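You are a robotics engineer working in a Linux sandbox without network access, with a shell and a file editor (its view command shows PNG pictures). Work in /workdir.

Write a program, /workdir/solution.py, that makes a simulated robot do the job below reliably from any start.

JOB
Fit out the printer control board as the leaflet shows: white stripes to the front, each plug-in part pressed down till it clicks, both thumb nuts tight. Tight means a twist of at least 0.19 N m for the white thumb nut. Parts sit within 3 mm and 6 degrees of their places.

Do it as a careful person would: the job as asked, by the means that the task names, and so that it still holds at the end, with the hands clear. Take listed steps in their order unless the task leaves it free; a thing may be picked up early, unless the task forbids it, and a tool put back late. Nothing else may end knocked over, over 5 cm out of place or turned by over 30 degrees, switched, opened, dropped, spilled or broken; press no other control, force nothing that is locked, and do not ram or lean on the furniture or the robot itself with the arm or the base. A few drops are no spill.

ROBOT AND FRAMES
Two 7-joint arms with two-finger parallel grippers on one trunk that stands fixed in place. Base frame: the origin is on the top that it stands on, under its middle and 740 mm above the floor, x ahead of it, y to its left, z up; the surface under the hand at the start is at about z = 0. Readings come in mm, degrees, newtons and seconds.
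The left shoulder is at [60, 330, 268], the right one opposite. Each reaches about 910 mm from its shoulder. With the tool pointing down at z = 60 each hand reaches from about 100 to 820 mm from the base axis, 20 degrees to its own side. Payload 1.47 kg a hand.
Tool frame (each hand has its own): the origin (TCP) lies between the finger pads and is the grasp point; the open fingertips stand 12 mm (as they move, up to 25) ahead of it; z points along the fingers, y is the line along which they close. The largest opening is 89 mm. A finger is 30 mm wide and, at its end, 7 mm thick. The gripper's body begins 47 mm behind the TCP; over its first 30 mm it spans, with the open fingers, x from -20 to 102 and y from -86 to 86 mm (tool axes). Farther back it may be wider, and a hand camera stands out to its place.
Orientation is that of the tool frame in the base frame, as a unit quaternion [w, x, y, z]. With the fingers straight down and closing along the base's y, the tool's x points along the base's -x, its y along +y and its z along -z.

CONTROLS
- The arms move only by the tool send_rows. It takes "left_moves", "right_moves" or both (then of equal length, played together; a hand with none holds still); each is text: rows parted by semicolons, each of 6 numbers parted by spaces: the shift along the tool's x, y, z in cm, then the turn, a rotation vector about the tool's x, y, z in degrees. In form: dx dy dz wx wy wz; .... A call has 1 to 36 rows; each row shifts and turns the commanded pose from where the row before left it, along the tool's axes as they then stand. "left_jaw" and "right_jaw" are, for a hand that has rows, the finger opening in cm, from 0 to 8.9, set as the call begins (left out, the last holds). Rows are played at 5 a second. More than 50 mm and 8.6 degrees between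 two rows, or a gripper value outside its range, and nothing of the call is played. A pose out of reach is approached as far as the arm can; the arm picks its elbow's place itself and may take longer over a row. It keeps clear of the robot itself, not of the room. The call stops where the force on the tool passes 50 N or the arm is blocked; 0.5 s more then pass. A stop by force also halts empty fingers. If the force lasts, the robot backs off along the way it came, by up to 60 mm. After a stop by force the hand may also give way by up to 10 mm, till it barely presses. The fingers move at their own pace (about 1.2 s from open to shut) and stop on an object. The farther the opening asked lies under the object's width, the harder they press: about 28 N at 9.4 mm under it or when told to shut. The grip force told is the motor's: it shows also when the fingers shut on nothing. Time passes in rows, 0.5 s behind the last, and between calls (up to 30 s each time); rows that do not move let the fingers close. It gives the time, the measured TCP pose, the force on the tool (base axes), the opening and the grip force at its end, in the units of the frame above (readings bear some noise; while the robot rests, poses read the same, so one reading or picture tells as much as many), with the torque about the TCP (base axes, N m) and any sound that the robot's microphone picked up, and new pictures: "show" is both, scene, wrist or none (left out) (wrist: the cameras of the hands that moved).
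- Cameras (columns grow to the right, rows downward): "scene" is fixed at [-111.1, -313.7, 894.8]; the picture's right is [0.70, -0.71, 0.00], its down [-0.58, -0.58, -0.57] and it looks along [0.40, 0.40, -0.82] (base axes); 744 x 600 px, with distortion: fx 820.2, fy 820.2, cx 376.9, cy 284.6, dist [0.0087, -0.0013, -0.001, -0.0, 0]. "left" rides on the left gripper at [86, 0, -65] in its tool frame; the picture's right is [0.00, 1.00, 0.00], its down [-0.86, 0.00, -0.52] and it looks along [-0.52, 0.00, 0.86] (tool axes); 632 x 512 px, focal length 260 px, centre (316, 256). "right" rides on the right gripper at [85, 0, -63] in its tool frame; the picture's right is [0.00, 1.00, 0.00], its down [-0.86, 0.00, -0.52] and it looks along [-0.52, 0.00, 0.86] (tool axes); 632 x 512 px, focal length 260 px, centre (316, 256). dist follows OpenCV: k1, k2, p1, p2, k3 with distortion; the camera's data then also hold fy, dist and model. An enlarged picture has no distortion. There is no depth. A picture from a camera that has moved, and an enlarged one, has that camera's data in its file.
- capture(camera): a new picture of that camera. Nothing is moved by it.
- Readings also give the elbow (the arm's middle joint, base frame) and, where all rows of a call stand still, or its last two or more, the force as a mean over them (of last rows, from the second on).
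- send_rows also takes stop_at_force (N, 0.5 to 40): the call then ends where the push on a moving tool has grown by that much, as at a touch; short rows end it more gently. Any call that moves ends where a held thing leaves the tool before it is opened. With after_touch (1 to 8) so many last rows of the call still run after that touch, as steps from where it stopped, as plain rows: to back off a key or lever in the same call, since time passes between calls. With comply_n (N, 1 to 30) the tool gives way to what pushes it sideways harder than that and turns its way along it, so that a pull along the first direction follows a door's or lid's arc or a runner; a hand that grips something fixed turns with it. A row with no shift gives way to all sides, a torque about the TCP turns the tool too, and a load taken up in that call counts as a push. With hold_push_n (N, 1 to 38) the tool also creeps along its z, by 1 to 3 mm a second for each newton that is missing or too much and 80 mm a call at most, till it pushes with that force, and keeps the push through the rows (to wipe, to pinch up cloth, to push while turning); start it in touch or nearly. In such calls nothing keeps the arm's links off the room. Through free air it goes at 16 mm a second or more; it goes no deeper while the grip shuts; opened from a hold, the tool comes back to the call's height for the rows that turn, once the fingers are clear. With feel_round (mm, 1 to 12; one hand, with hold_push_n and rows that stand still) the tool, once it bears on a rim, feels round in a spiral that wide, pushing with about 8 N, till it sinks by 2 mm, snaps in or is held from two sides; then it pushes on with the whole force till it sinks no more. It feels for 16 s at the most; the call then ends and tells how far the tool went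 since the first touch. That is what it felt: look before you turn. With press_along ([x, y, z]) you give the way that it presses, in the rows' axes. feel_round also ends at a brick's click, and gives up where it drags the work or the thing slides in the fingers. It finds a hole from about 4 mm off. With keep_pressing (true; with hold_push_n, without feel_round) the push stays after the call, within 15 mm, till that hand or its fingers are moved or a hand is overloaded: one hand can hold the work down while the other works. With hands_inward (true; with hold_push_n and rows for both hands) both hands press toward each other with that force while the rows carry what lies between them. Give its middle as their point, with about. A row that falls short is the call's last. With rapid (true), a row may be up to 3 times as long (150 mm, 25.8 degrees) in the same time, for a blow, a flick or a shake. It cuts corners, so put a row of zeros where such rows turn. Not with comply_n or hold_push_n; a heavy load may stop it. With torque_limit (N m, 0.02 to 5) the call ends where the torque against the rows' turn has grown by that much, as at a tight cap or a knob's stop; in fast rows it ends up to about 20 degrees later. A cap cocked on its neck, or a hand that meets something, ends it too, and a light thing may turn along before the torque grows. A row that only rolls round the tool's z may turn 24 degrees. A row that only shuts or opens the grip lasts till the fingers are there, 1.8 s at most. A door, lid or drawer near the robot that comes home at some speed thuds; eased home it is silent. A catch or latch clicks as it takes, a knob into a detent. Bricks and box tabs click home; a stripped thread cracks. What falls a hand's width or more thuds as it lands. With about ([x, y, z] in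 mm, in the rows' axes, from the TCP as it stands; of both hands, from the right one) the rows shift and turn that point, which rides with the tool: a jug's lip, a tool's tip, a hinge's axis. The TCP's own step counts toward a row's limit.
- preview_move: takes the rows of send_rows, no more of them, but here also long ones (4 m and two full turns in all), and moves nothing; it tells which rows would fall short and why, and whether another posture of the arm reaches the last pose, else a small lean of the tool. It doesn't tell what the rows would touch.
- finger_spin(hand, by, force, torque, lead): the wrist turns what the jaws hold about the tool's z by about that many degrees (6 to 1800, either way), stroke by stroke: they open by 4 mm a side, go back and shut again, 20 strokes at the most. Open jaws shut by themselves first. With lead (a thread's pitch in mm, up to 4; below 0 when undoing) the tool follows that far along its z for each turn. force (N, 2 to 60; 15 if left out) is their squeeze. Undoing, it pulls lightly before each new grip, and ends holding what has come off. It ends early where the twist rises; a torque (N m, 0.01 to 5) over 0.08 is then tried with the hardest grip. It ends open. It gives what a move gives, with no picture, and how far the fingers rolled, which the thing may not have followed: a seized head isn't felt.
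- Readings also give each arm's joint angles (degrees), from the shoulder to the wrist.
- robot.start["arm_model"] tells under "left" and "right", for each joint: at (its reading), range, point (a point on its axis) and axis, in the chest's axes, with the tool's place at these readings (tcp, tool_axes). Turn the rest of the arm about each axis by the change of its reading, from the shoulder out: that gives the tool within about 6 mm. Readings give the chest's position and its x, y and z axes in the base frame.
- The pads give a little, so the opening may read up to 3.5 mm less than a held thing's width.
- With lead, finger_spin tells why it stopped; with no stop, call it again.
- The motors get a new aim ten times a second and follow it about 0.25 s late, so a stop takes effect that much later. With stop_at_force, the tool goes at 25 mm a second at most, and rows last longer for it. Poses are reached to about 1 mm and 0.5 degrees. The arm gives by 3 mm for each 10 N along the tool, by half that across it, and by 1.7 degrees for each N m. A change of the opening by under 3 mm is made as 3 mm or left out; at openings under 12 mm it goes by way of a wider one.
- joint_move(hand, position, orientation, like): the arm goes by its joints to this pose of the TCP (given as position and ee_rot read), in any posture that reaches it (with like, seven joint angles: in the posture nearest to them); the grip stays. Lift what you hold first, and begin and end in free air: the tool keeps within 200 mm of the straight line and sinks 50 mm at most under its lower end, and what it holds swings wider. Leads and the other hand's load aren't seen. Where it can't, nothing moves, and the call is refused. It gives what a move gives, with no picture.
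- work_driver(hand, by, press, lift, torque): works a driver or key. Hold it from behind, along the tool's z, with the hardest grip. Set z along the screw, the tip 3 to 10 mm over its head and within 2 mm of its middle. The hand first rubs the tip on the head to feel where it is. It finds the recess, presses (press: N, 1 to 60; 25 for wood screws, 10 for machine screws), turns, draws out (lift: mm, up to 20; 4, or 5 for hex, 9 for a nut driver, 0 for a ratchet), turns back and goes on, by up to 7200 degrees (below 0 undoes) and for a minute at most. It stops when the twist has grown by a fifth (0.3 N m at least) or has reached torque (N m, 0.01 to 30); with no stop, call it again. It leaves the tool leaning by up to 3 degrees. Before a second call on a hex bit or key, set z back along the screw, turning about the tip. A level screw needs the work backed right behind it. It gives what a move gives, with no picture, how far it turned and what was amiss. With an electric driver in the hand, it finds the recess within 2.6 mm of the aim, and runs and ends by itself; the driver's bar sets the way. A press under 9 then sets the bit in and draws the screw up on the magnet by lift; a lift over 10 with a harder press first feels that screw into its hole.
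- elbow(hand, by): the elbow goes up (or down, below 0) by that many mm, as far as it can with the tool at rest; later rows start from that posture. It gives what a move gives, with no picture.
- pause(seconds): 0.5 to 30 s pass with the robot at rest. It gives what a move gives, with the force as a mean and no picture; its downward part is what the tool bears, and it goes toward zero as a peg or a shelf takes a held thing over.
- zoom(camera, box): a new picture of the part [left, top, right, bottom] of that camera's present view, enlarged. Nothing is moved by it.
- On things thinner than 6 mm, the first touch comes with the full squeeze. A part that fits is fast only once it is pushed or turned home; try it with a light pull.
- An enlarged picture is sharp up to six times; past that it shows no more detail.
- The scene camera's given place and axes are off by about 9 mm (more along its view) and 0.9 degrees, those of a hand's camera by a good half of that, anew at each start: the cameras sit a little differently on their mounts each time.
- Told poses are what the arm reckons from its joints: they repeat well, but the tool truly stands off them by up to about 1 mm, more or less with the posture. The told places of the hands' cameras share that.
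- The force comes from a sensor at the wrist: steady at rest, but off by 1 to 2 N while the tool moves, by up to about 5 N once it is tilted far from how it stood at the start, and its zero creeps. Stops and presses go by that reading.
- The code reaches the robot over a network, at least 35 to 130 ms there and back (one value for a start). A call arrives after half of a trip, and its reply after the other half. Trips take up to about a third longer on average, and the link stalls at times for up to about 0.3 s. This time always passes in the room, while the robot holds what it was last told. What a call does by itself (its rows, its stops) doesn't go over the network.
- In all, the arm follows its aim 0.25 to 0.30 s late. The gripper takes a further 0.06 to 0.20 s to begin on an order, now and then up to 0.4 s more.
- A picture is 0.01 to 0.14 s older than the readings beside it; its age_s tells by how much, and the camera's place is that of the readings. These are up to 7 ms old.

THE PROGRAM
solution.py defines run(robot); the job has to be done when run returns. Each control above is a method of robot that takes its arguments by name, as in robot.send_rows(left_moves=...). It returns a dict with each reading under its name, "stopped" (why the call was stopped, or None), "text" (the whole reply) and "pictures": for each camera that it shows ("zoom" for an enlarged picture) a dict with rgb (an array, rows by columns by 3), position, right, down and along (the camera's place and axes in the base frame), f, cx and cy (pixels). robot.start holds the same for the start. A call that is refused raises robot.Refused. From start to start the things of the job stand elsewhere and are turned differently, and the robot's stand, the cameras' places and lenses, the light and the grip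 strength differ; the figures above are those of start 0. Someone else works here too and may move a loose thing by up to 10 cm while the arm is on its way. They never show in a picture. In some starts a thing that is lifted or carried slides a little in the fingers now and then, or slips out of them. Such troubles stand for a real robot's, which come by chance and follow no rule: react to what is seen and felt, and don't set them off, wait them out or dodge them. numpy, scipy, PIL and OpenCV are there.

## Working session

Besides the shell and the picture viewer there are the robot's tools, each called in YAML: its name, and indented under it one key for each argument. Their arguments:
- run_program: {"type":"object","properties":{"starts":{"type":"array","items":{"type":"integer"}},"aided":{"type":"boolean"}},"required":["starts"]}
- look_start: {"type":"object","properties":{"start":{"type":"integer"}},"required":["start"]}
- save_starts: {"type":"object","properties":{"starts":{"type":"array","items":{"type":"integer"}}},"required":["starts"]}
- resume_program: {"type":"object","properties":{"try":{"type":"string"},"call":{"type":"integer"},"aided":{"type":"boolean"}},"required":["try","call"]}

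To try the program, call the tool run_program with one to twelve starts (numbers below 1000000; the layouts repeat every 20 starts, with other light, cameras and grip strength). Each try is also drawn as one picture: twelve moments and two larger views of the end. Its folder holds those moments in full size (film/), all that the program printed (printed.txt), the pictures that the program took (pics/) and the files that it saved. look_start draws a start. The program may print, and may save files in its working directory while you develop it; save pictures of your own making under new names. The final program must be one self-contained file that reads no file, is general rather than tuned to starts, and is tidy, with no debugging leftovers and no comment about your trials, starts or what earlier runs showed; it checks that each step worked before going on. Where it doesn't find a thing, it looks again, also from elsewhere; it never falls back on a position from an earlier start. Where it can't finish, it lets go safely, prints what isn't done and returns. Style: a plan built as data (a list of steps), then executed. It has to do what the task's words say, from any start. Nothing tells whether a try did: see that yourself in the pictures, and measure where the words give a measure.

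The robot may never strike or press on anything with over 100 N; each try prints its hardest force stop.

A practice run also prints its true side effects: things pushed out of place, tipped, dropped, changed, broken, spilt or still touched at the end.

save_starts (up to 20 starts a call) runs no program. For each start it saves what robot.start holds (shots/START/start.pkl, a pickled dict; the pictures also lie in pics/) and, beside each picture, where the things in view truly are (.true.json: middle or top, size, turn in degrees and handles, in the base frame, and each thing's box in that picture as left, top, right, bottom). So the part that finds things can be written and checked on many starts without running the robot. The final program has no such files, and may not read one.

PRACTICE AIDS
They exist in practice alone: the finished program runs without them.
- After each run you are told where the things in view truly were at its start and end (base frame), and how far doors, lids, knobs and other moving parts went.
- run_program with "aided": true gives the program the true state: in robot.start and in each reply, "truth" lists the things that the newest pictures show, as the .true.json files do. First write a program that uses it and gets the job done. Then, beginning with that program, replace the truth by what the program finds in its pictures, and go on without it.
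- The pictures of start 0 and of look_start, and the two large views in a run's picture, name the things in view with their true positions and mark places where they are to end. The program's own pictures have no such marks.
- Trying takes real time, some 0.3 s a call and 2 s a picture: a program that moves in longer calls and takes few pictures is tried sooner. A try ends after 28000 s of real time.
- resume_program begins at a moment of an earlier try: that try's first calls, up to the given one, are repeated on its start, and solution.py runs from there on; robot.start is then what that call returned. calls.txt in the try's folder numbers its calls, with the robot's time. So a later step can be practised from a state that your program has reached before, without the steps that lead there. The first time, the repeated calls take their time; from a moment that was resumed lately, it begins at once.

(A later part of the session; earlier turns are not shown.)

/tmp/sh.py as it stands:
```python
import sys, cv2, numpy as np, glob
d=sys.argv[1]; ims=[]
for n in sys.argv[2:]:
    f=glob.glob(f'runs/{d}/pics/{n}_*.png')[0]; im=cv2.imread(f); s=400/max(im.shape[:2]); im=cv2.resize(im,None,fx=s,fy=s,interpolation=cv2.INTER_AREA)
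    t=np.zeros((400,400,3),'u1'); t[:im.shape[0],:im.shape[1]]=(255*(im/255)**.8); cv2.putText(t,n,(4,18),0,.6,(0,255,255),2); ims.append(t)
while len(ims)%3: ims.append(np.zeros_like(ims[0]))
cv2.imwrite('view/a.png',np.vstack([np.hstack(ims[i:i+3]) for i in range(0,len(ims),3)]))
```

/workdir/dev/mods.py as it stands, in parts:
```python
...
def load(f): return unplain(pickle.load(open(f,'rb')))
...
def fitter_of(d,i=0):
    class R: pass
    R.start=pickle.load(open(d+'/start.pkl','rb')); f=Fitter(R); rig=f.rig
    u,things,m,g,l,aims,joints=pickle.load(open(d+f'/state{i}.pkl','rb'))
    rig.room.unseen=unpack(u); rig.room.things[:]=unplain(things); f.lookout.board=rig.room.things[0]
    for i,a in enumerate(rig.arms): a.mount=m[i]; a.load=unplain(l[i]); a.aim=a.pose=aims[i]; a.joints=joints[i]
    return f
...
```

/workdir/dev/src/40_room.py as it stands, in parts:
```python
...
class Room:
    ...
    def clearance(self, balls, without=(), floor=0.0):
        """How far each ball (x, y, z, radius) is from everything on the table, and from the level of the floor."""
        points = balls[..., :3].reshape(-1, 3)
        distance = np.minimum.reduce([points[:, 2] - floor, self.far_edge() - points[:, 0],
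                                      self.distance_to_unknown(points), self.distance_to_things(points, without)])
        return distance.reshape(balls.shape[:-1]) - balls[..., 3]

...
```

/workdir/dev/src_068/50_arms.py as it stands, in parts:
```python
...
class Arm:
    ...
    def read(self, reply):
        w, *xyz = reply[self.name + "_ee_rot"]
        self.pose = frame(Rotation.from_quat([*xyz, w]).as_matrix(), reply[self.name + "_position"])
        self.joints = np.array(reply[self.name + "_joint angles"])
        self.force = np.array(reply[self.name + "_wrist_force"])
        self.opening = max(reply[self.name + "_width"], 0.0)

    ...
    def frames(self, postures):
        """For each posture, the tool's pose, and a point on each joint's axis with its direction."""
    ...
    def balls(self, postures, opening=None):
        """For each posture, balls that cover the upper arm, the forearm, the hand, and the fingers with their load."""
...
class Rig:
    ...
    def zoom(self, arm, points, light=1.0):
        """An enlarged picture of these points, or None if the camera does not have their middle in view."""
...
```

```bash
cd /workdir && cat > /tmp/cl.py <<'E'
import glob,json,sys,numpy as np
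d='runs/'+sys.argv[1]; a,b=int(sys.argv[2]),int(sys.argv[3])
pics=[j for j in sorted(glob.glob(d+'/pics/*.json'),key=lambda s:int(s.split('/')[-1].split('_')[0])) if not j.split('/')[-1].startswith('000')]
it=iter(pics)
for l in open(d+'/calls.txt'):
    c=l.split(); n=int(c[0]); s=''
    if c[3] in('capture','zoom'):
        j=next(it,None)
        if j: k=json.load(open(j)); s=j.split('/')[-1][:-5]+' '+str(np.round(k['position']).astype(int))+str(np.round(k['along'],2))
    if a<=n<=b: print(l.strip()[:150],s)
E
awk 'NF>4' runs/070_start84/calls.txt | cut -c1-200 | head -40; echo; awk 'NF>4' runs/070_start86/calls.txt | cut -c1-200 | head -20; cat dev/src/80_fitting.py
```

```text
# ---------------------------------------------------------------- fitting

TIGHT = 0.19  # N m
HOME_FORCE = 12  # N, to push a part right down after its click
PATIENCE = 2000  # s for one step


class Fitter:
    """Fits one part at a time, and starts over from how things stand whenever something goes wrong."""

    def __init__(self, robot):
        self.rig = Rig(robot)
        self.room, self.lookout = self.rig.room, Lookout(self.rig)
        self.hands = Hands(self.rig, self.lookout)

    def holder(self):
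        return next((arm for arm in self.rig.arms if arm.load), None)

    def plan_seating(self, arm, seat):
        """An approach to a seat on the board, and the seat as the load is to be turned; None if the grip won't do."""
        kind, board, hold = arm.load.kind, self.lookout.board, inverse(arm.load.pose)
        seats = [seat @ turn(Z, angle) for angle in range(0, 360, kind.period)]
        if angle_between(hold[:3, 2], -Z) > (3 if kind is NUT else 20):
            return None
        seats = [seat for seat in seats
                 if finger_room(self.room, board.pose @ seat @ hold, arm.opening, 2.5, []) > -0.5]
        strokes = [[board.pose @ seat @ shift(0, 0, height) @ hold for height in (kind.depth + 55, 0)]
                   for seat in seats]
        ranked = seats and self.rig.approaches(arm, strokes, other_body=self.rig.other(arm).column)
        return (ranked[0], seats[ranked[0].choice]) if ranked else None

    def sight_board(self, arm, helper=None):
        """The board's pose as the arm reckons it, provided that its load has stayed put."""
        before = arm.load
        board = self.lookout.find_load(arm, helper, on_board=True)[1]
        if np.greater(apart(before.pose, arm.load.pose), (2, 4)).any():
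            raise Trouble(f"the {before.kind.name} has slid in the fingers")
        return board

    def fetch(self, kind, count, seat):
        """Brings a part of this kind to just over its seat. Returns the arm, and the seat as that arm reckons it."""
        for _ in range(8):
            arm = self.holder()
            usable = arm and arm.load.kind is kind and arm.load.quality > 0
            plan = usable and self.plan_seating(arm, seat)
            if plan:
                approach, seat = plan
                self.rig.get_to(approach)
                self.rig.glide(arm, shift(0, 0, kind.depth + 16) @ approach.poses[1], pace=12)
                self.rig.glide(arm, shift(0, 0, kind.depth + 6) @ approach.poses[1], pace=4, stop_at_force=5)
                return arm, self.sight_board(arm) @ seat
            if not arm:
                self.hands.pick_up(kind, count)
            elif usable and free_head_grips(arm):
                self.hands.pass_on(arm)
            else:
                self.hands.put_down(arm)
        raise Trouble(f"no good hold of a {kind.name} was to be had")

    def enter(self, arm, seat):
        """Lowers the load till it has entered its seat, and feels for the opening where it lands beside it."""
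        rig, kind = self.rig, arm.load.kind

        def at(height):
            return seat @ shift(0, 0, height) @ inverse(arm.load.pose)

        def off():
            return difference(seat, arm.pose @ arm.load.pose)

        for attempt in range(4):
            rig.glide(arm, at(kind.depth + 2.5), pace=3)
            log(" above", off())
            free = arm.force[2]
            rig.glide(arm, at(kind.depth - 3), pace=1.2)
            log(" in?", off(), arm.force)
            if arm.force[2] - free < 2.5:
                return
            if attempt:
                rig.play(arm, [arm.aim] * 2, hold_push_n=9, feel_round=2.5)
                log(" felt", off(), arm.force)
                if off()[2] < kind.depth - 2:
                    return
            rig.glide(arm, shift(0, 0, 8) @ arm.pose)
            self.sight_board(arm, self.lookout.watch(arm) if attempt else None)
        arm.load.quality = 0
        raise Trouble(f"the {kind.name} does not go in")

    def press(self, arm, limit, free):
        """Pushes down, giving way sideways, up to a force (N) or till a part has clicked home; then eases off."""
        rig, clicks, start = self.rig, self.rig.clicks, arm.pose
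        for _ in range(16):
            push, drift = arm.force - free, np.linalg.norm((arm.pose - start)[:2, 3])
            if push[2] > (HOME_FORCE if rig.clicks > clicks else limit) or drift > 2.5:
                break
            rig.play(arm, [shift(*push[:2] * 0.15, -2) @ arm.aim])
        log(" pressed", arm.force)
        rig.glide(arm, shift((arm.force - free) * (0.15, 0.15, 0.3)) @ arm.aim)

    def press_top(self, arm, thing):
        """Presses on a part with the shut fingers."""
        rig, opening = self.rig, arm.opening
        top = carry(thing.pose, thing.kind.shape.middle * (1, 1, 0) + Z * thing.kind.shape.high[2])
        tool = frame(arm.aim[:3, :3], top) @ shift(0, 0, -tip_reach(0))
        rig.glide(arm, shift(0, 0, 25) @ tool, opening=0)
        rig.set_jaws(arm, 0)
        free = arm.force
        rig.glide(arm, tool, pace=3, stop_at_force=4)
        self.press(arm, 34, free)
        rig.glide(arm, shift(0, 0, HOVER) @ tool, pace=12)
        rig.set_jaws(arm, opening)

    def leave(self, arm, seat):
        """Lets go of the load at its seat, and returns it."""
        thing = Thing(arm.load.kind, seat)
        log(" left at", difference(seat, arm.pose @ arm.load.pose), arm.force)
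        self.hands.let_go(arm, thing, 4 if finger_room(self.room, arm.pose, arm.opening, 4, []) > 0.5 else 2)
        return thing

    def confirm(self, arm, thing):
        looks = itertools.chain([arm], itertools.islice(self.lookout.circle(thing.middle), 3))
        if not any(self.lookout.shows_in_place(arm, thing) for arm in looks):
            raise Trouble(f"the {thing.kind.name} does not show in its place")
        thing.fixed = True

    def plug(self, kind, count, place):
        arm, seat = self.fetch(kind, count, shift(*place, SOCKET_TOP - kind.depth))
        free, clicks = arm.force, self.rig.clicks
        self.enter(arm, seat)
        self.press(arm, HOME_FORCE if self.rig.clicks > clicks else 30, free)
        thing = self.leave(arm, seat)
        if self.rig.clicks == clicks and self.lookout.shows_in_place(arm, thing, 4):
            self.press_top(arm, thing)
        if self.rig.clicks == clicks:
            raise Trouble(f"the {kind.name} did not click")
        self.confirm(arm, thing)

    def fell_into_place(self, thing):
        """Whether a part that has been lost shows in its place from two sides. If so, it is listed there."""
        if self.holder() or self.lookout.loose(thing.kind):
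            return False
        looks = itertools.islice(self.lookout.circle(thing.middle), 3)
        if sum(self.lookout.shows_in_place(arm, thing) for arm in looks) < 2:
            return False
        self.room.things.append(thing)
        return True

    def lay(self, kind, count, place):
        seat = shift(*place, STUD_TOP - kind.depth)
        if kind is BRIDGE and self.fell_into_place(Thing(kind, self.lookout.board.pose @ seat, fixed=True)):
            return
        arm, seat = self.fetch(kind, count, seat)
        free = arm.force
        self.enter(arm, seat)
        self.rig.glide(arm, shift(0, 0, 5 - kind.depth) @ arm.aim, pace=2, stop_at_force=6)
        self.press(arm, 4, free)
        self.confirm(arm, self.leave(arm, seat))

    def holds_twist(self, arm):
        """Rolls the shut fingers on by small steps. True once the wrist feels more than a tight nut needs."""
        rig, reading = self.rig, arm.name + "_ft_torque"
        free = rig.glide(arm, arm.aim @ turn(Z, -30 * np.sign(arm.joints[6])))[reading][2]
        rig.set_jaws(arm, 0)
        for _ in range(12):
            torque = rig.play(arm, [arm.aim @ turn(Z, 0.7)])[reading][2] - free
            log("  twist", torque, arm.opening, arm.force)
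            if torque > 1.25 * TIGHT:
                return True
        return False

    def tighten(self, kind, _count, place):
        rig, stud = self.rig, carry(self.lookout.board.pose, (*place, BRIDGE_TOP))
        nuts = [thing for thing in self.room.things if thing.kind is kind]
        nut = min(nuts, key=lambda thing: np.linalg.norm(thing.middle - stud))
        centre, opening = np.r_[nut.pose[:2, 3], stud[2] + 7.5 + tip_reach(27)], 38
        strokes = [[shift(centre + Z * height) @ turn(Z, yaw) @ DOWN for height in (HOVER, 0)]
                   for yaw in range(0, 360, 30)]
        approach = rig.best_approach(rig.arms, strokes, opening=opening)
        if not approach:
            raise Trouble(f"the {kind.name} is out of reach")
        arm = approach.arm
        rig.get_to(approach, opening)
        rig.glide(arm, approach.poses[1], pace=6, stop_at_force=7)
        if apart(arm.pose, approach.poses[1])[0] > 2:
            raise Trouble(f"the fingers met something on their way to the {kind.name}")
        for _ in range(5):
            stopped = rig.call("finger_spin", hand=arm.name, by=900, lead=1, torque=1.4 * TIGHT)["stopped"]
            arm.aim = arm.pose
            log("  spin", arm.pose[:3, 3] - centre, arm.joints)
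            rig.glide(arm, shift(centre) @ turn(Z, heading(-arm.pose[:3, 0])) @ DOWN, opening=opening)
            if stopped:
                break
        tight = self.holds_twist(arm)
        rig.set_jaws(arm, opening)
        rig.glide(arm, shift(0, 0, HOVER) @ arm.aim, pace=12)
        if not tight:
            raise Trouble(f"the {kind.name} does not get tight")
        nut.pose[2, 3] = stud[2]
        self.confirm(arm, nut)

    def recover(self):
        """After a mishap: trusts the grip less, notes what the hands have lost, and draws them clear."""
        self.hands.misses += 1
        if arm := self.holder():
            arm.load.quality -= 0.25
        for _ in range(3):
            try:
                self.rig.call("pause", seconds=1)
                for arm in sorted(self.rig.arms, key=lambda arm: bool(arm.load)):
                    self.rig.back_off(arm)
                return
            except Trouble:
                continue

    def persist(self, action, *arguments, attempts=20):
        """Repeats an action till it works, or till the attempts or the patience have run out."""
        self.hands.misses, started = 0, self.rig.clock
        for arm in self.rig.arms:
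            arm.shunned.clear()
        while True:
            try:
                return action(*arguments)
            except Exception as trouble:  # also a refused call, or a misleading picture that upsets the numerics
                if not isinstance(sys.exception(), Trouble): log("CRASH", traceback.format_exc()[-900:])
                self.recover()
                attempts -= 1
                if not attempts or self.rig.clock > started + PATIENCE:
                    raise
                print(f"Trying again, since {trouble}.")

    def withdraw(self):
        """Puts down what is held, and parks both arms."""
        while arm := self.holder():
            self.hands.put_down(arm)
        for arm in self.rig.arms:
            self.rig.step_aside(arm)
```

View /workdir/runs/070_start84/film.png

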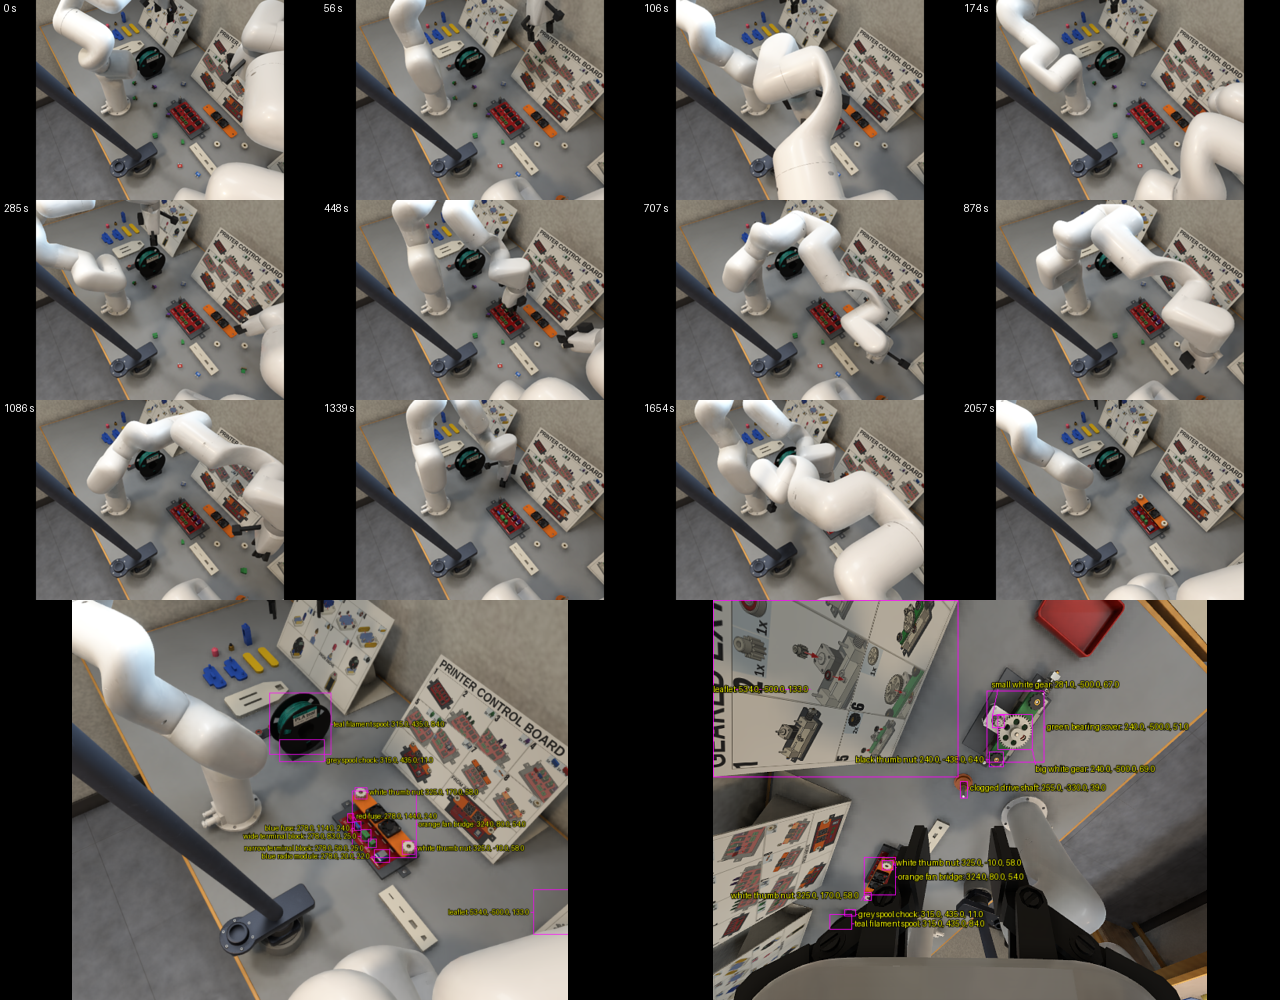

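```bash
cd /workdir && grep pause runs/070_start84/calls.txt | tr '\n' ';'; echo; grep pause runs/070_start86/calls.txt | tr '\n' ';'; echo; n=$(grep pause runs/070_start84/calls.txt | sed -n 5p | cut -d' ' -f1); m=$(grep pause runs/070_start84/calls.txt | sed -n 6p | cut -d' ' -f1); python3 /tmp/cl.py 070_start84 $((n-22)) $((n+8)); echo ...; python3 /tmp/cl.py 070_start84 $((m-14)) $((m+8));  echo; n=$(grep pause runs/070_start86/calls.txt | sed -n 2p | cut -d' ' -f1); python3 /tmp/cl.py 070_start86 $((n-16)) $((n+10))
```

```text
325 490.2 s pause;550 845.4 s pause;556 853.1 s pause;747 1160.4 s pause;880 1401.8 s pause;902 1445.2 s pause;973 1559.0 s pause;1011 1622.8 s pause;
640 1040.2 s pause;691 1107.4 s pause;828 1340.8 s pause;834 1349.3 s pause;
858 1351.0 s send_rows 
859 1351.1 s zoom 919_zoom [279 -65 125][-0.    0.51 -0.86]
860 1353.0 s send_rows 
861 1354.8 s joint_move 
862 1356.5 s joint_move 
863 1358.0 s joint_move 
864 1359.1 s joint_move 
865 1359.2 s zoom 925_zoom [279 -64 125][-0.    0.51 -0.86]
866 1359.4 s zoom 926_zoom [460 126 154][-0.75 -0.44 -0.5 ]
867 1372.3 s send_rows 
868 1373.9 s send_rows 
869 1374.8 s send_rows 
870 1374.9 s zoom 930_zoom [279 -63 128][ 0.    0.49 -0.87]
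871 1376.2 s send_rows 
872 1377.9 s send_rows 
873 1394.7 s send_rows 
874 1395.6 s send_rows 
875 1396.5 s send_rows 
876 1397.3 s send_rows 
877 1398.2 s send_rows 
878 1399.0 s send_rows 
879 1400.1 s send_rows 
880 1401.8 s pause 
881 1403.8 s send_rows 
882 1405.2 s joint_move 
883 1406.9 s joint_move 
884 1409.2 s joint_move 
885 1411.3 s joint_move 
886 1412.3 s joint_move 
887 1413.7 s send_rows 
888 1415.0 s send_rows 
...
888 1415.0 s send_rows 
889 1415.2 s zoom 950_zoom [279 -62 128][ 0.    0.48 -0.88]
890 1416.5 s send_rows 
891 1418.2 s send_rows 
892 1419.0 s send_rows 
893 1419.2 s zoom 954_zoom [279 -60 131][ 0.    0.47 -0.88]
894 1420.4 s send_rows 
895 1422.1 s send_rows 
896 1439.0 s send_rows 
897 1439.8 s send_rows 
898 1440.7 s send_rows 
899 1441.5 s send_rows 
900 1442.4 s send_rows 
901 1443.5 s send_rows 
902 1445.2 s pause 
903 1447.2 s send_rows 
904 1448.2 s joint_move 
905 1449.7 s send_rows 
906 1450.9 s send_rows 
907 1451.2 s zoom 968_zoom [279 -60 130][ 0.    0.47 -0.88]
908 1452.5 s send_rows 
909 1454.1 s send_rows 
910 1455.0 s send_rows 

675 1087.0 s zoom 731_zoom [ 327 -132  136][ 0.    0.5  -0.86]
676 1087.2 s zoom 732_zoom [473 126 168][-0.56 -0.66 -0.5 ]
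677 1088.7 s send_rows 
678 1090.4 s send_rows 
679 1091.3 s send_rows 
680 1092.2 s send_rows 
681 1093.1 s send_rows 
682 1094.0 s send_rows 
683 1094.9 s send_rows 
684 1095.8 s send_rows 
685 1096.7 s send_rows 
686 1098.4 s send_rows 
687 1100.2 s send_rows 
688 1100.4 s zoom 745_zoom [ 326 -131  177][ 0.01  0.52 -0.86]
689 1104.0 s joint_move 
690 1105.8 s joint_move 
691 1107.4 s pause 
692 1108.8 s send_rows 
693 1110.9 s send_rows 
694 1111.8 s send_rows 
695 1113.9 s send_rows 
696 1115.3 s joint_move 
697 1117.8 s joint_move 
698 1119.4 s joint_move 
699 1121.3 s send_rows 
700 1123.1 s joint_move 
701 1123.2 s capture 758_right [485 241 162][-0.49 -0.16 -0.86]
```

```bash
cd /workdir && python3 /tmp/cl.py 070_start84 846 857;  python3 /tmp/cl.py 070_start84 911 930; python3 /tmp/sh.py 070_start84 919 925 926 930 950 954 968; python3 /tmp/cl.py 070_start86 664 674
```

```text
846 1333.5 s joint_move 
847 1333.7 s capture 906_left [363 332 158][ 0.32 -0.4  -0.86]
848 1333.9 s zoom 907_zoom [363 332 158][ 0.32 -0.4  -0.86]
849 1337.2 s send_rows 
850 1339.0 s send_rows 
851 1340.3 s send_rows 
852 1341.9 s send_rows 
853 1342.1 s zoom 913_zoom [364 331 158][ 0.32 -0.4  -0.86]
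854 1344.3 s joint_move 
855 1346.3 s joint_move 
856 1348.3 s joint_move 
857 1349.7 s send_rows 
911 1455.1 s zoom 972_zoom [278 -60 131][ 0.    0.47 -0.89]
912 1456.4 s send_rows 
913 1458.0 s send_rows 
914 1465.9 s send_rows 
915 1466.8 s send_rows 
916 1467.6 s send_rows 
917 1468.5 s send_rows 
918 1469.3 s send_rows 
919 1470.2 s send_rows 
920 1471.1 s send_rows 
921 1473.1 s send_rows 
922 1475.0 s send_rows 
923 1475.1 s zoom 984_zoom [274 -54 176][ 0.01  0.46 -0.89]
924 1477.3 s send_rows 
925 1478.9 s joint_move 
926 1480.5 s joint_move 
927 1480.6 s capture 988_left [368 -54 332][ 0.18  0.11 -0.98]
928 1480.8 s zoom 989_zoom [368 -54 331][ 0.18  0.11 -0.98]
929 1482.6 s send_rows 
930 1484.4 s joint_move 
664 1076.7 s joint_move 
665 1078.3 s joint_move 
666 1080.1 s joint_move 
667 1080.2 s zoom 723_zoom [ 328 -129  137][ 0.    0.48 -0.88]
668 1080.3 s zoom 724_zoom [474 126 168][-0.56 -0.66 -0.5 ]
669 1081.9 s send_rows 
670 1083.6 s send_rows 
671 1084.5 s send_rows 
672 1084.6 s zoom 728_zoom [ 327 -132  136][ 0.    0.5  -0.86]
673 1085.7 s send_rows 
674 1086.9 s joint_move 
```

View /workdir/view/a.png

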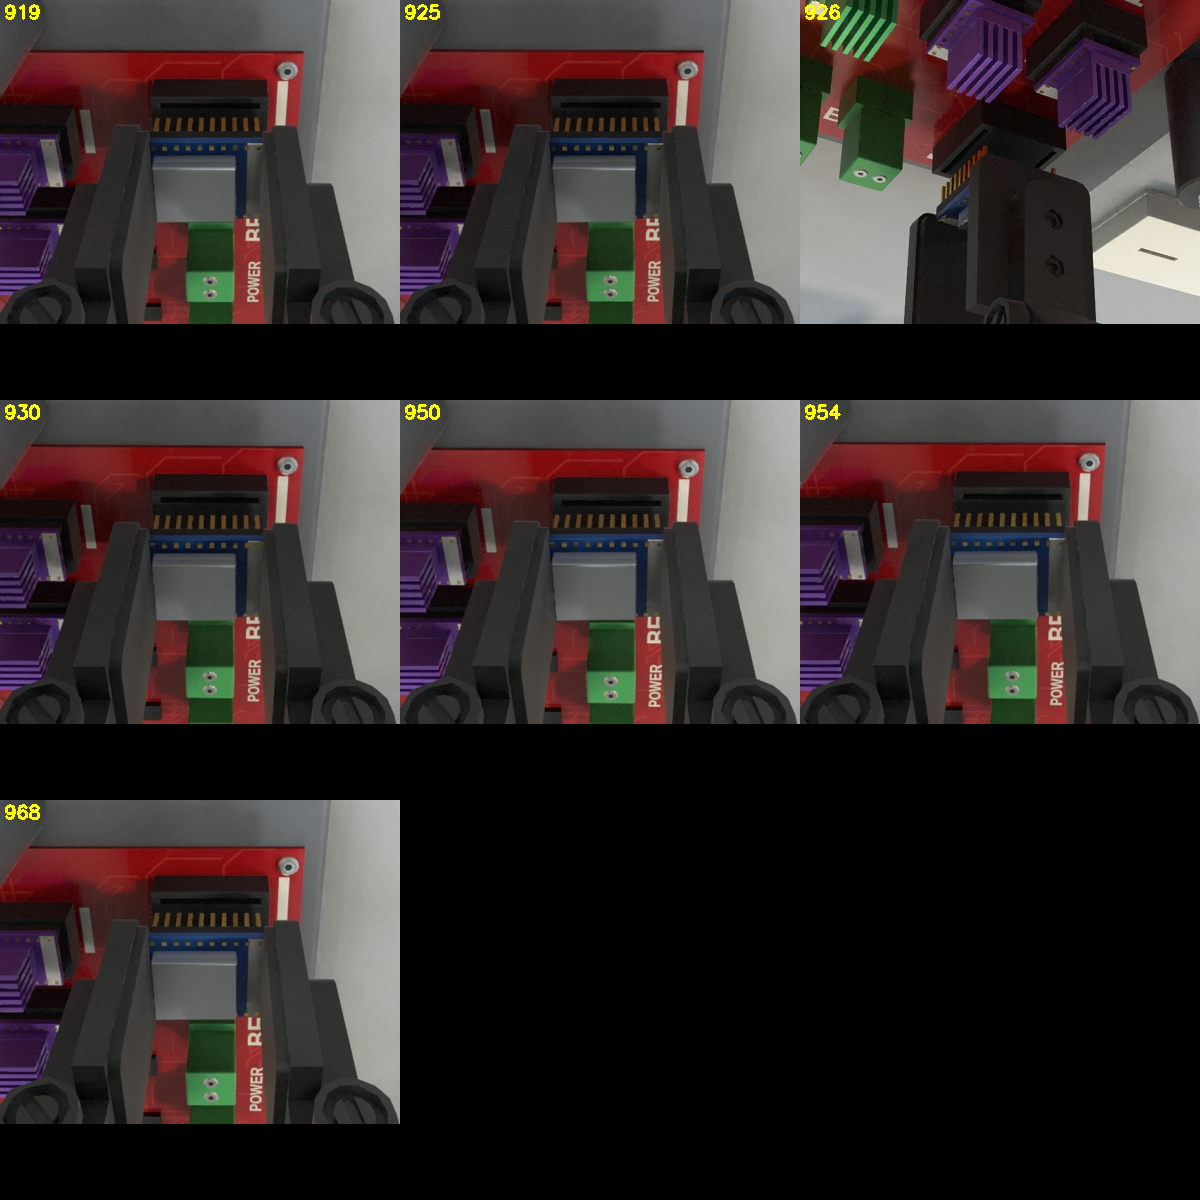

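```bash
cd /workdir && cp solution.py dev/final_v4.py && cat > solution.py <<'E'
import numpy as np
from scipy.spatial.transform import Rotation
def show(tag,r):
    extra=[l for l in r['text'].split('\n') if l and not l.startswith(('left_','right_','chest','clock','left joints allow','right joints allow'))]
    print(tag,r['left_position'],r['left_ee_rot'],r['left_wrist_force'],r['left_ft_torque'],r['left_width'],r['stopped'],' / '.join(extra)[:400])
def run(robot):
    r=robot.start; show('start',r)
    robot.zoom(camera='left',box=[250,200,390,313]); robot.capture(camera='right')
    r=robot.send_rows(left_moves='0 0 0 0 0 0; 0 0 0 0 0 0',hold_push_n=9,feel_round=2.5); show('felt',r)
    robot.zoom(camera='left',box=[250,200,390,313]); robot.capture(camera='right')
    for i in range(8):
        f=np.array(r['left_wrist_force']); w,*v=r['left_ee_rot']; R=Rotation.from_quat([*v,w]).as_matrix()
        if f[2]>30 or r['stopped'] and i: break
        d=R.T@np.r_[f[:2]*0.15,-2]/10
        r=robot.send_rows(left_moves='%f %f %f 0 0 0'%tuple(d)); show('press',r)
    robot.zoom(camera='left',box=[250,200,390,313]); robot.capture(camera='right')
E
```

```text
(no output)
```

resume_program:
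  try: "070_start84"
  call: 872

```text
start 84: the program ran to its end; ended at 1401 s after 13 calls; force stops 0; side effects: cb radio is still touched; picture: runs/071_start84/film.png
truly, at the start (base frame, mm): orange fan bridge middle [427.0, -14.0, 8.0], turned -89.0 degrees; green motor driver middle [215.0, 229.0, 7.0], turned 81.0 degrees; green motor driver middle [151.0, 320.0, 7.0], turned 166.0 degrees; green motor driver middle [197.0, 412.0, 7.0], turned 125.0 degrees; purple motor driver middle [235.0, 142.0, 8.0], turned 48.0 degrees; purple motor driver middle [273.0, 332.0, 7.0], turned 3.0 degrees; blue radio module middle [417.0, 263.0, 7.0], turned 129.0 degrees; red fuse middle [140.0, -88.0, 3.0], turned -29.0 degrees; blue fuse middle [177.0, -159.0, 3.0], turned 103.0 degrees; wide terminal block middle [125.0, 83.0, 6.0], turned 162.0 degrees; narrow terminal block middle [212.0, -10.0, 6.0], turned 60.0 degrees; white thumb nut middle [330.0, -103.0, 8.0], turned 11.0 degrees; white thumb nut middle [426.0, -174.0, 8.0], turned -86.0 degrees; teal filament spool middle [315.0, 435.0, 84.0], turned 0.0 degrees; leaflet middle [584.0, 80.0, 133.0], turned -90.0 degrees; grey spool chock middle [315.0, 435.0, 11.0], turned -90.0 degrees
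truly, at the end (base frame, mm): orange fan bridge middle [427.0, -14.0, 8.0], turned -89.0 degrees; green motor driver middle [325.0, 136.0, 27.0], turned -90.0 degrees; green motor driver middle [325.0, 108.0, 27.0], turned -90.0 degrees; green motor driver middle [325.0, 80.0, 27.0], turned -90.0 degrees; purple motor driver middle [325.0, 52.0, 27.0], turned -90.0 degrees; purple motor driver middle [325.0, 24.0, 27.0], turned -90.0 degrees; blue radio module middle [278.0, 21.0, 24.0], turned -90.0 degrees; red fuse middle [278.0, 144.0, 24.0], turned 90.0 degrees; blue fuse middle [278.0, 114.0, 24.0], turned 90.0 degrees; wide terminal block middle [278.0, 83.0, 25.0], turned -90.0 degrees; narrow terminal block middle [278.0, 56.0, 25.0], turned -90.0 degrees; white thumb nut middle [330.0, -103.0, 8.0], turned 11.0 degrees; white thumb nut middle [426.0, -174.0, 8.0], turned -86.0 degrees; white plug holder middle [240.0, -120.0, 5.0], turned -90.0 degrees; leaflet middle [584.0, 80.0, 133.0], turned -90.0 degrees; clogged drive shaft middle [255.0, -330.0, 39.0], turned -90.0 degrees
start [278.1, 21.2, 52.6] [0.013, 0.708, -0.706, 0.015] [-0.5, 4.8, 7.8] [0.12, 0.04, 0.02] 25.2 None 
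felt [277.7, 23.8, 48.9] [-0.04, -0.702, 0.709, -0.044] [-2.4, 0.6, 9.7] [0.13, 0.08, 0.54] 25.2 None the left tool went since the first touch: [-0.4, 2.3, -3.9]
press [277.7, 23.8, 48.8] [-0.041, -0.703, 0.709, -0.044] [-2.6, 2.3, 12.5] [0.1, 0.12, 0.12] 25.2 None 
press [277.7, 23.8, 48.8] [-0.041, -0.703, 0.709, -0.044] [-2.4, 2.9, 16.6] [0.16, 0.16, 0.1] 25.2 None 
press [277.7, 23.8, 48.8] [-0.04, -0.703, 0.709, -0.045] [-2.2, 3.6, 20.7] [0.21, 0.21, 0.09] 25.2 None 
press [277.7, 23.8, 48.8] [-0.041, -0.704, 0.708, -0.044] [-3.7, 5.7, 25.8] [0.21, 0.25, 0.09] 25.2 None 
press [277.7, 23.9, 48.8] [-0.041, -0.703, 0.708, -0.046] [-4.7, 4.9, 29.7] [0.2, 0.33, 0.12] 25.5 None 
press [277.7, 23.9, 48.5] [-0.041, -0.703, 0.708, -0.047] [-4.7, 5.4, 32.8] [0.24, 0.34, 0.11] 25.5 None
```

```bash
cd /workdir && cat > solution.py <<'E'
def run(robot):
    s=robot.start
    print(s['stopped'])
    for h in ('left','right'):
        for k in ('_position','_ee_rot','_joint angles','_wrist_force','_width'): print(h+k,s[h+k])
    for c in ('scene','left','right'): robot.capture(camera=c)
E
```

```text
(no output)
```

resume_program:
  try: "070_start86"
  call: 690

```text
start 86: the program ran to its end; ended at 1106 s after 3 calls; force stops 0; side effects: none; picture: runs/072_start86/film.png
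truly, at the start (base frame, mm): orange fan bridge middle [439.0, 4.0, 8.0], turned -88.0 degrees; green motor driver middle [217.0, 0.0, 7.0], turned -58.0 degrees; green motor driver middle [226.0, -125.0, 7.0], turned -125.0 degrees; purple motor driver middle [291.0, 114.0, 7.0], turned -136.0 degrees; purple motor driver middle [227.0, 91.0, 7.0], turned 58.0 degrees; blue radio module middle [402.0, 213.0, 7.0], turned 18.0 degrees; red fuse middle [362.0, -237.0, 3.0], turned 40.0 degrees; blue fuse middle [339.0, 103.0, 4.0], turned -100.0 degrees; wide terminal block middle [283.0, -12.0, 6.0], turned -134.0 degrees; narrow terminal block middle [428.0, -209.0, 6.0], turned 87.0 degrees; white thumb nut middle [376.0, -136.0, 8.0], turned -100.0 degrees; white thumb nut middle [438.0, -156.0, 8.0], turned 150.0 degrees; teal filament spool middle [365.0, 335.0, 84.0], turned 0.0 degrees; grey spool chock middle [365.0, 335.0, 11.0], turned -90.0 degrees; leaflet middle [634.0, -20.0, 133.0], turned -90.0 degrees; white plug holder middle [290.0, -220.0, 5.0], turned -90.0 degrees
truly, at the end (base frame, mm): orange fan bridge middle [439.0, 4.0, 8.0], turned -88.0 degrees; green motor driver middle [375.0, 8.0, 27.0], turned -90.0 degrees; green motor driver middle [375.0, 36.0, 27.0], turned -90.0 degrees; green motor driver middle [375.0, -20.0, 27.0], turned -90.0 degrees; purple motor driver middle [375.0, -76.0, 27.0], turned -90.0 degrees; purple motor driver middle [375.0, -48.0, 27.0], turned -90.0 degrees; blue radio module middle [402.0, 213.0, 7.0], turned 18.0 degrees; red fuse middle [328.0, 43.0, 24.0], turned 90.0 degrees; blue fuse middle [328.0, 14.0, 24.0], turned 90.0 degrees; wide terminal block middle [328.0, -17.0, 25.0], turned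 -90.0 degrees; narrow terminal block middle [328.0, -44.0, 25.0], turned -90.0 degrees; white thumb nut middle [376.0, -136.0, 8.0], turned -100.0 degrees; white thumb nut middle [438.0, -156.0, 8.0], turned 150.0 degrees; leaflet middle [634.0, -20.0, 133.0], turned -90.0 degrees; teal filament spool middle [365.0, 335.0, 84.0], turned 0.0 degrees; white plug holder middle [290.0, -220.0, 5.0], turned -90.0 degrees
stopped (right hand): the arm was blocked; the commanded pose is now the measured one
left_position [218.4, -15.2, 440.4]
left_ee_rot [0.313, -0.595, 0.705, -0.225]
left_joint angles [35.8, -33.3, 39.5, 117.6, -24.0, 78.6, -24.6]
left_wrist_force [-2.5, -4.1, 12.6]
left_width 20.4
right_position [401.8, 46.4, 152.1]
right_ee_rot [0.102, 0.878, 0.408, -0.228]
right_joint angles [40.7, 37.0, 10.4, 77.2, -5.5, 95.3, 1.6]
right_wrist_force [-0.9, 0.8, 1.1]
right_width 87.6
```

```bash
cd /workdir && cp dev/final_v4.py solution.py
```

```text
(no output)
```

```bash
cd /workdir && ls runs/071_start84/pics runs/072_start86/pics | grep png; python3 - <<'E'
import glob,cv2,numpy as np
fs=sorted(glob.glob('runs/071_start84/pics/*.png'))+sorted(glob.glob('runs/072_start86/pics/*.png')); ims=[]
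for f in fs:
    im=cv2.imread(f); s=420/max(im.shape[:2]); im=cv2.resize(im,None,fx=s,fy=s,interpolation=cv2.INTER_AREA)
    t=np.zeros((345,420,3),'u1'); t[:im.shape[0],:im.shape[1]]=(255*(im/255)**.8); cv2.putText(t,f.split('/')[-1],(4,18),0,.6,(0,255,255),2); ims.append(t)
cv2.imwrite('view/a.png',np.vstack([np.hstack(ims[i:i+3]) for i in range(0,9,3)]))
E
cat > /tmp/gap.py <<'E'
exec(open('/tmp/spool2.py').read().split("for d in")[0])
f=fitter_of('runs/051_start46',9); rig=f.rig; L,R=rig.arms
L.joints=np.array([35.8, -33.3, 39.5, 117.6, -24.0, 78.6, -24.6]); R.joints=np.array([40.7, 37.0, 10.4, 77.2, -5.5, 95.3, 1.6]); L.opening=20.4; R.opening=87.6; L.load=R.load=None
print(L.frames(L.joints[None])[0][0][:3,3],R.frames(R.joints[None])[0][0][:3,3])
for n,bl in zip(('upper','fore','hand','ends'),L.balls(L.joints[None])):
  for m,br in zip(('upper','fore','hand','ends'),R.balls(R.joints[None])):
    g=np.linalg.norm(bl[0][:,None,:3]-br[0][None,:,:3],axis=2)-bl[0][:,None,3]-br[0][None,:,3]; i,j=np.unravel_index(g.argmin(),g.shape)
    if g.min()<80: print(n,m,round(g.min()),i,j,bl[0][i],br[0][j])
print(rig.clearance(L,L.joints[None]))
E
python3 /tmp/gap.py
```

```text
934_zoom.png
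935_right.png
937_zoom.png
938_right.png
945_zoom.png
946_right.png
749_scene.png
750_left.png
751_right.png
[219.66 -14.95 440.3 ] [402.31  46.44 151.56]
hand upper -12 14 7 [ 157.69 -109.3   476.99   26.  ] [ 207.82 -171.17  472.58   66.  ]
hand fore 32 6 5 [221.03 -24.43 493.08  16.  ] [ 295.86 -106.22  507.85   64.  ]
ends upper 74 0 7 [237.66 -17.02 442.11  20.  ] [ 207.82 -171.17  472.58   66.  ]
ends fore 25 0 4 [237.66 -17.02 442.11  20.  ] [326.11 -59.76 484.38  62.  ]
[-12.24]
```

View /workdir/view/a.png

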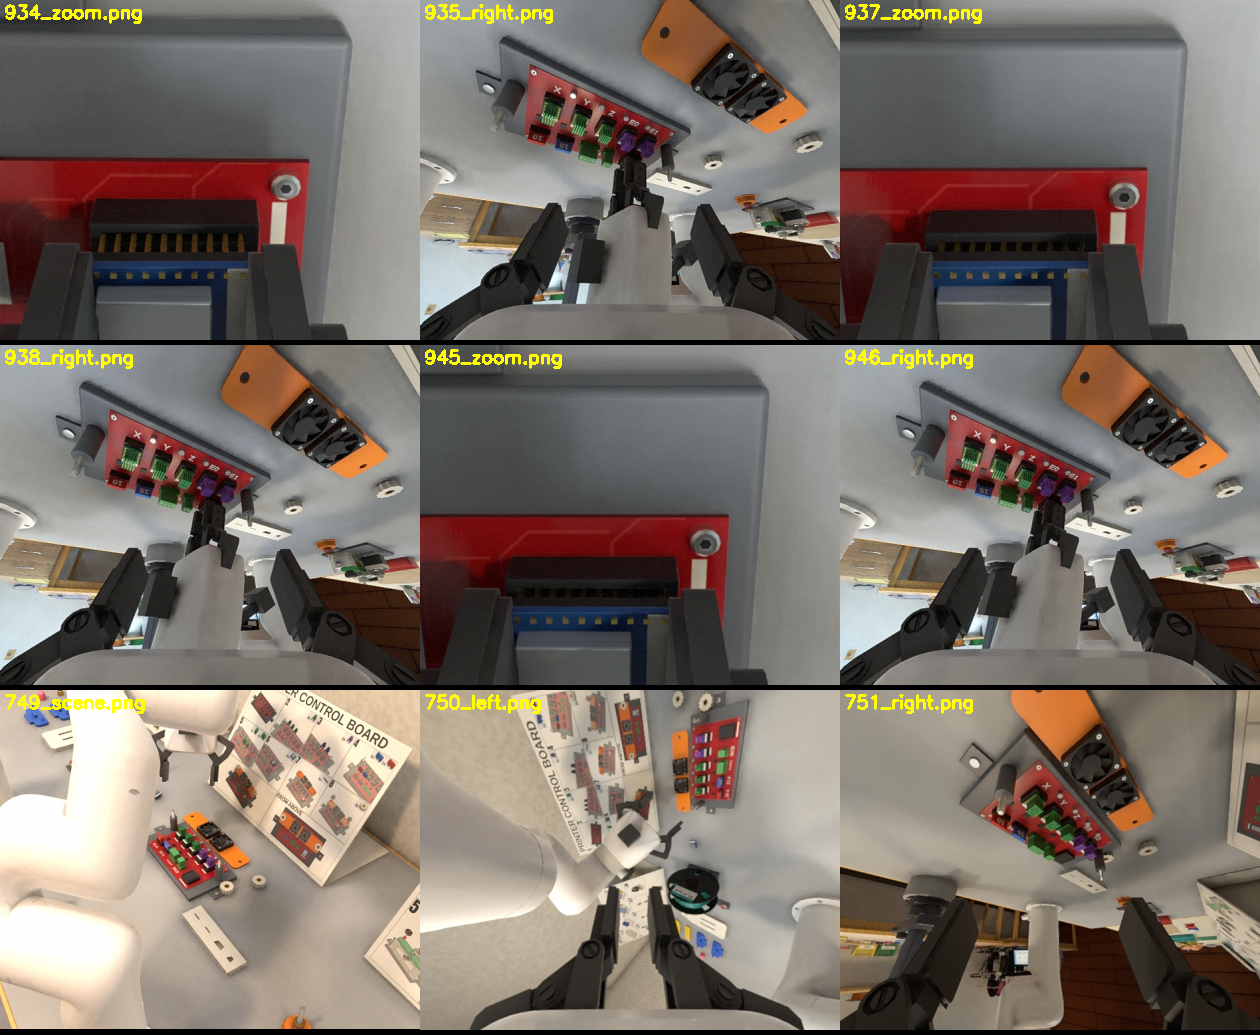

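```bash
cd /workdir && grep -h -B2 -A2 " felt" runs/0[3-6]*/log.txt | cut -c1-170 | tail -90
```

```text
--
[434 584s]  in? [ 0.6   0.03  5.86 -0.1  -0.37  0.21] [-0.7 -0.2  5.4]
[435 601s]     reply send_rows None | the right tool went since the first touch: [-0.6, -0.2, -2.9]
[435 601s]  felt [ 0.56 -0.19  2.87 -1.   -0.62 -0.44] [ 3.  -1.  10.8]
[438 604s]     reply send_rows None | heard: snap
[438 604s]  pressed [ 1.8 -1.  14.4]
--
[479 655s]  in? [-0.48  0.17  5.77  0.23  0.1   0.08] [-1.1 -1.   4.2]
[480 672s]     reply send_rows None | the left tool went since the first touch: [-0.8, 0.1, -2.9]
[480 672s]  felt [-0.8   0.12  2.47 -0.56  0.59 -1.39] [ 0.3 -5.1  6.8]
[482 674s]     reply send_rows None | heard: snap
[483 674s]  pressed [-0.4 -0.7 13.4]
--
[664 950s]  in? [-0.61  0.41  5.63  0.05  0.    0.15] [-0.2 -1.3  5. ]
[665 964s]     reply send_rows stopped in row 2 (right hand): it sank and bears again, or is held from two sides; the commanded pose is now the measured one | the right t
[665 964s]  felt [-0.62  0.21  1.03  0.21  0.65  0.48] [0.7 1.5 0.5]
[669 967s]  pressed [-1.6 -3.4 13.8]
[670 968s]  left at [-0.47  0.47 -0.38  0.45  0.89  0.48] [1.7 1.3 5.3]
--
[425 553s]  in? [0.54 0.17 5.3  0.1  0.11 0.06] [-1.3 -1.6  5.6]
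[426 570s]     reply send_rows None | the right tool went since the first touch: [-0.2, 0.1, -2.5]
[426 570s]  felt [ 0.44 -0.38  2.8  -0.87 -0.06  0.31] [ 2.7 -7.5 10.3]
[429 572s]     reply send_rows None | heard: snap
[429 572s]  pressed [ 1.3 -4.  13.5]
--
[501 679s]  in? [ 0.39 -0.23  5.82  0.08  0.04 -0.05] [-1.2 -1.5  5.5]
[502 696s]     reply send_rows None | the right tool went since the first touch: [-0.1, 0.5, -2.4]
[502 696s]  felt [ 0.65 -0.13  3.33  0.08  0.69 -0.05] [ -2.9 -10.8  11.9]
[506 699s]     reply send_rows None | heard: snap
[506 699s]  pressed [-1.4 -6.  15.1]
--
[641 891s]  in? [ 0.39  0.5   5.5   0.22 -0.3   0.03] [-0.9 -4.5  8.1]
[642 908s]     reply send_rows None | the right tool went since the first touch: [-0.7, -0.7, -2.9]
[642 908s]  felt [ 0.19 -0.04  2.79  0.15  1.08  1.16] [-0.7 -5.7  8.2]
[644 909s]     reply send_rows None | heard: snap
[645 910s]  pressed [-2.3 -4.6 15.8]
--
[159 198s]  in? [ 0.16  0.93  6.14 -0.18 -0.25  0.04] [-1.6  1.4  5.2]
[160 211s]     reply send_rows stopped in row 2 (left hand): it sank and bears again, or is held from two sides; the commanded pose is now the measured one | the left too
[160 211s]  felt [-0.43  0.02  1.62  0.55  0.64  0.52] [0.6 0.  1.2]
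[164 215s]     reply send_rows None | heard: snap
[164 215s]  pressed [-3.8  4.4 17.8]
--
[455 614s]  in? [ 0.51 -0.01  5.23 -0.25 -0.1  -0.04] [-0.7 -0.2  4.4]
[456 631s]     reply send_rows None | the right tool went since the first touch: [-0.1, -0.5, -2.4]
[456 631s]  felt [ 0.42 -0.34  2.84 -1.07 -1.07 -0.84] [-2.2  4.7  7.3]
[459 633s]     reply send_rows None | heard: snap
[460 634s]  pressed [-3. -1. 17.]
--
[499 684s]  in? [-1.24 -0.19  6.2  -0.03  0.24 -0.23] [-1.9  0.   7.1]
[500 693s]     reply send_rows stopped in row 2 (left hand): it sank and bears again, or is held from two sides; the commanded pose is now the measured one | the left too
[500 693s]  felt [-0.57 -1.01  3.02 -0.03  2.19  0.42] [ 0.  -0.3  0.6]
[504 696s]     reply send_rows None | heard: snap
[504 696s]  pressed [-1.9  1.5 11.8]
--
[651 918s]  in? [-0.16  0.26  5.62 -0.1   0.12 -0.34] [-1.1  1.9  5.5]
[652 928s]     reply send_rows stopped in row 2 (left hand): it sank and bears again, or is held from two sides; the commanded pose is now the measured one | the left too
[652 928s]  felt [-0.07  0.25  1.42  1.84 -1.99 -0.68] [ 0.  -0.8  0. ]
[656 931s]  pressed [-2.   3.7 14.8]
[657 932s]  left at [-0.18  0.05  0.42  1.84 -2.15 -0.68] [ 1.1 -2.9  2.5]
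--
[486 665s]  in? [-0.12  0.08  6.19 -0.08 -0.14 -0.03] [-2.   1.1  6.3]
[487 682s]     reply send_rows None | the left tool went since the first touch: [-1.0, 1.0, -4.0]
[487 682s]  felt [ 0.41  0.69  2.09 -0.48  0.27  0.78] [5.5 2.2 7.6]
[489 683s]     reply send_rows None | heard: snap
[490 684s]  pressed [ 0.   0.5 15.3]
--
[483 659s]  in? [-0.32 -0.05  5.47  0.09  0.01 -0.21] [-1.8  1.3  6.1]
[484 672s]     reply send_rows stopped in row 2 (left hand): it sank and bears again, or is held from two sides; the commanded pose is now the measured one | the left too
[484 672s]  felt [ 0.15  0.76  2.07 -0.46 -0.24  1.09] [0.1 0.1 1. ]
[488 676s]     reply send_rows None | heard: snap
[489 676s]  pressed [-3.6  1.4 16.6]
--
[632 891s]  in? [ 1.06  0.17  5.85  0.04  0.05 -0.21] [-0.7 -1.9  3.8]
[633 908s]     reply send_rows None | the right tool went since the first touch: [0.3, -1.2, -3.3]
[633 908s]  felt [ 0.   -0.46  2.54 -0.13 -0.6  -0.37] [ 0.5 -0.7  6. ]
[637 912s]     reply send_rows None | heard: snap
[637 912s]  pressed [-1.2 -1.6 11.9]
--
[1503 2062s]  in? [-0.05  0.23  5.73  0.02  0.26 -0.15] [-3.3  1.3  6.2]
[1504 2072s]     reply send_rows stopped in row 2 (left hand): it sank and bears again, or is held from two sides; the commanded pose is now the measured one | the left t
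[1504 2072s]  felt [-0.31  0.84  2.73  0.03 -0.55 -0.63] [-1.3  0.   1.5]
[1507 2074s]     reply send_rows None | heard: snap
[1508 2075s]  pressed [-4.5  0.6 13.4]
--
[814 1249s]  in? [ 0.88  0.71 10.95 -0.02 -0.34  0.03] [-2.1 -4.3 14.7]
[815 1256s]     reply send_rows stopped in row 2 (right hand): it sank and bears again, or is held from two sides; the commanded pose is now the measured one | the right 
[815 1256s]  felt [-2.4  -1.33  5.06  0.2  -1.4   0.15] [ 0.6 -1.1  1.2]
[820 1259s]   load 073 [0.   0.97 1.74 1.58 0.   0.  ] [0.   0.   0.04] [0.37 0.42 0.17] [-0.23  0.01  0.11] 0.65
[821 1261s]  above [ 0.29 -0.41  7.09  0.21 -0.06 -0.03]
```

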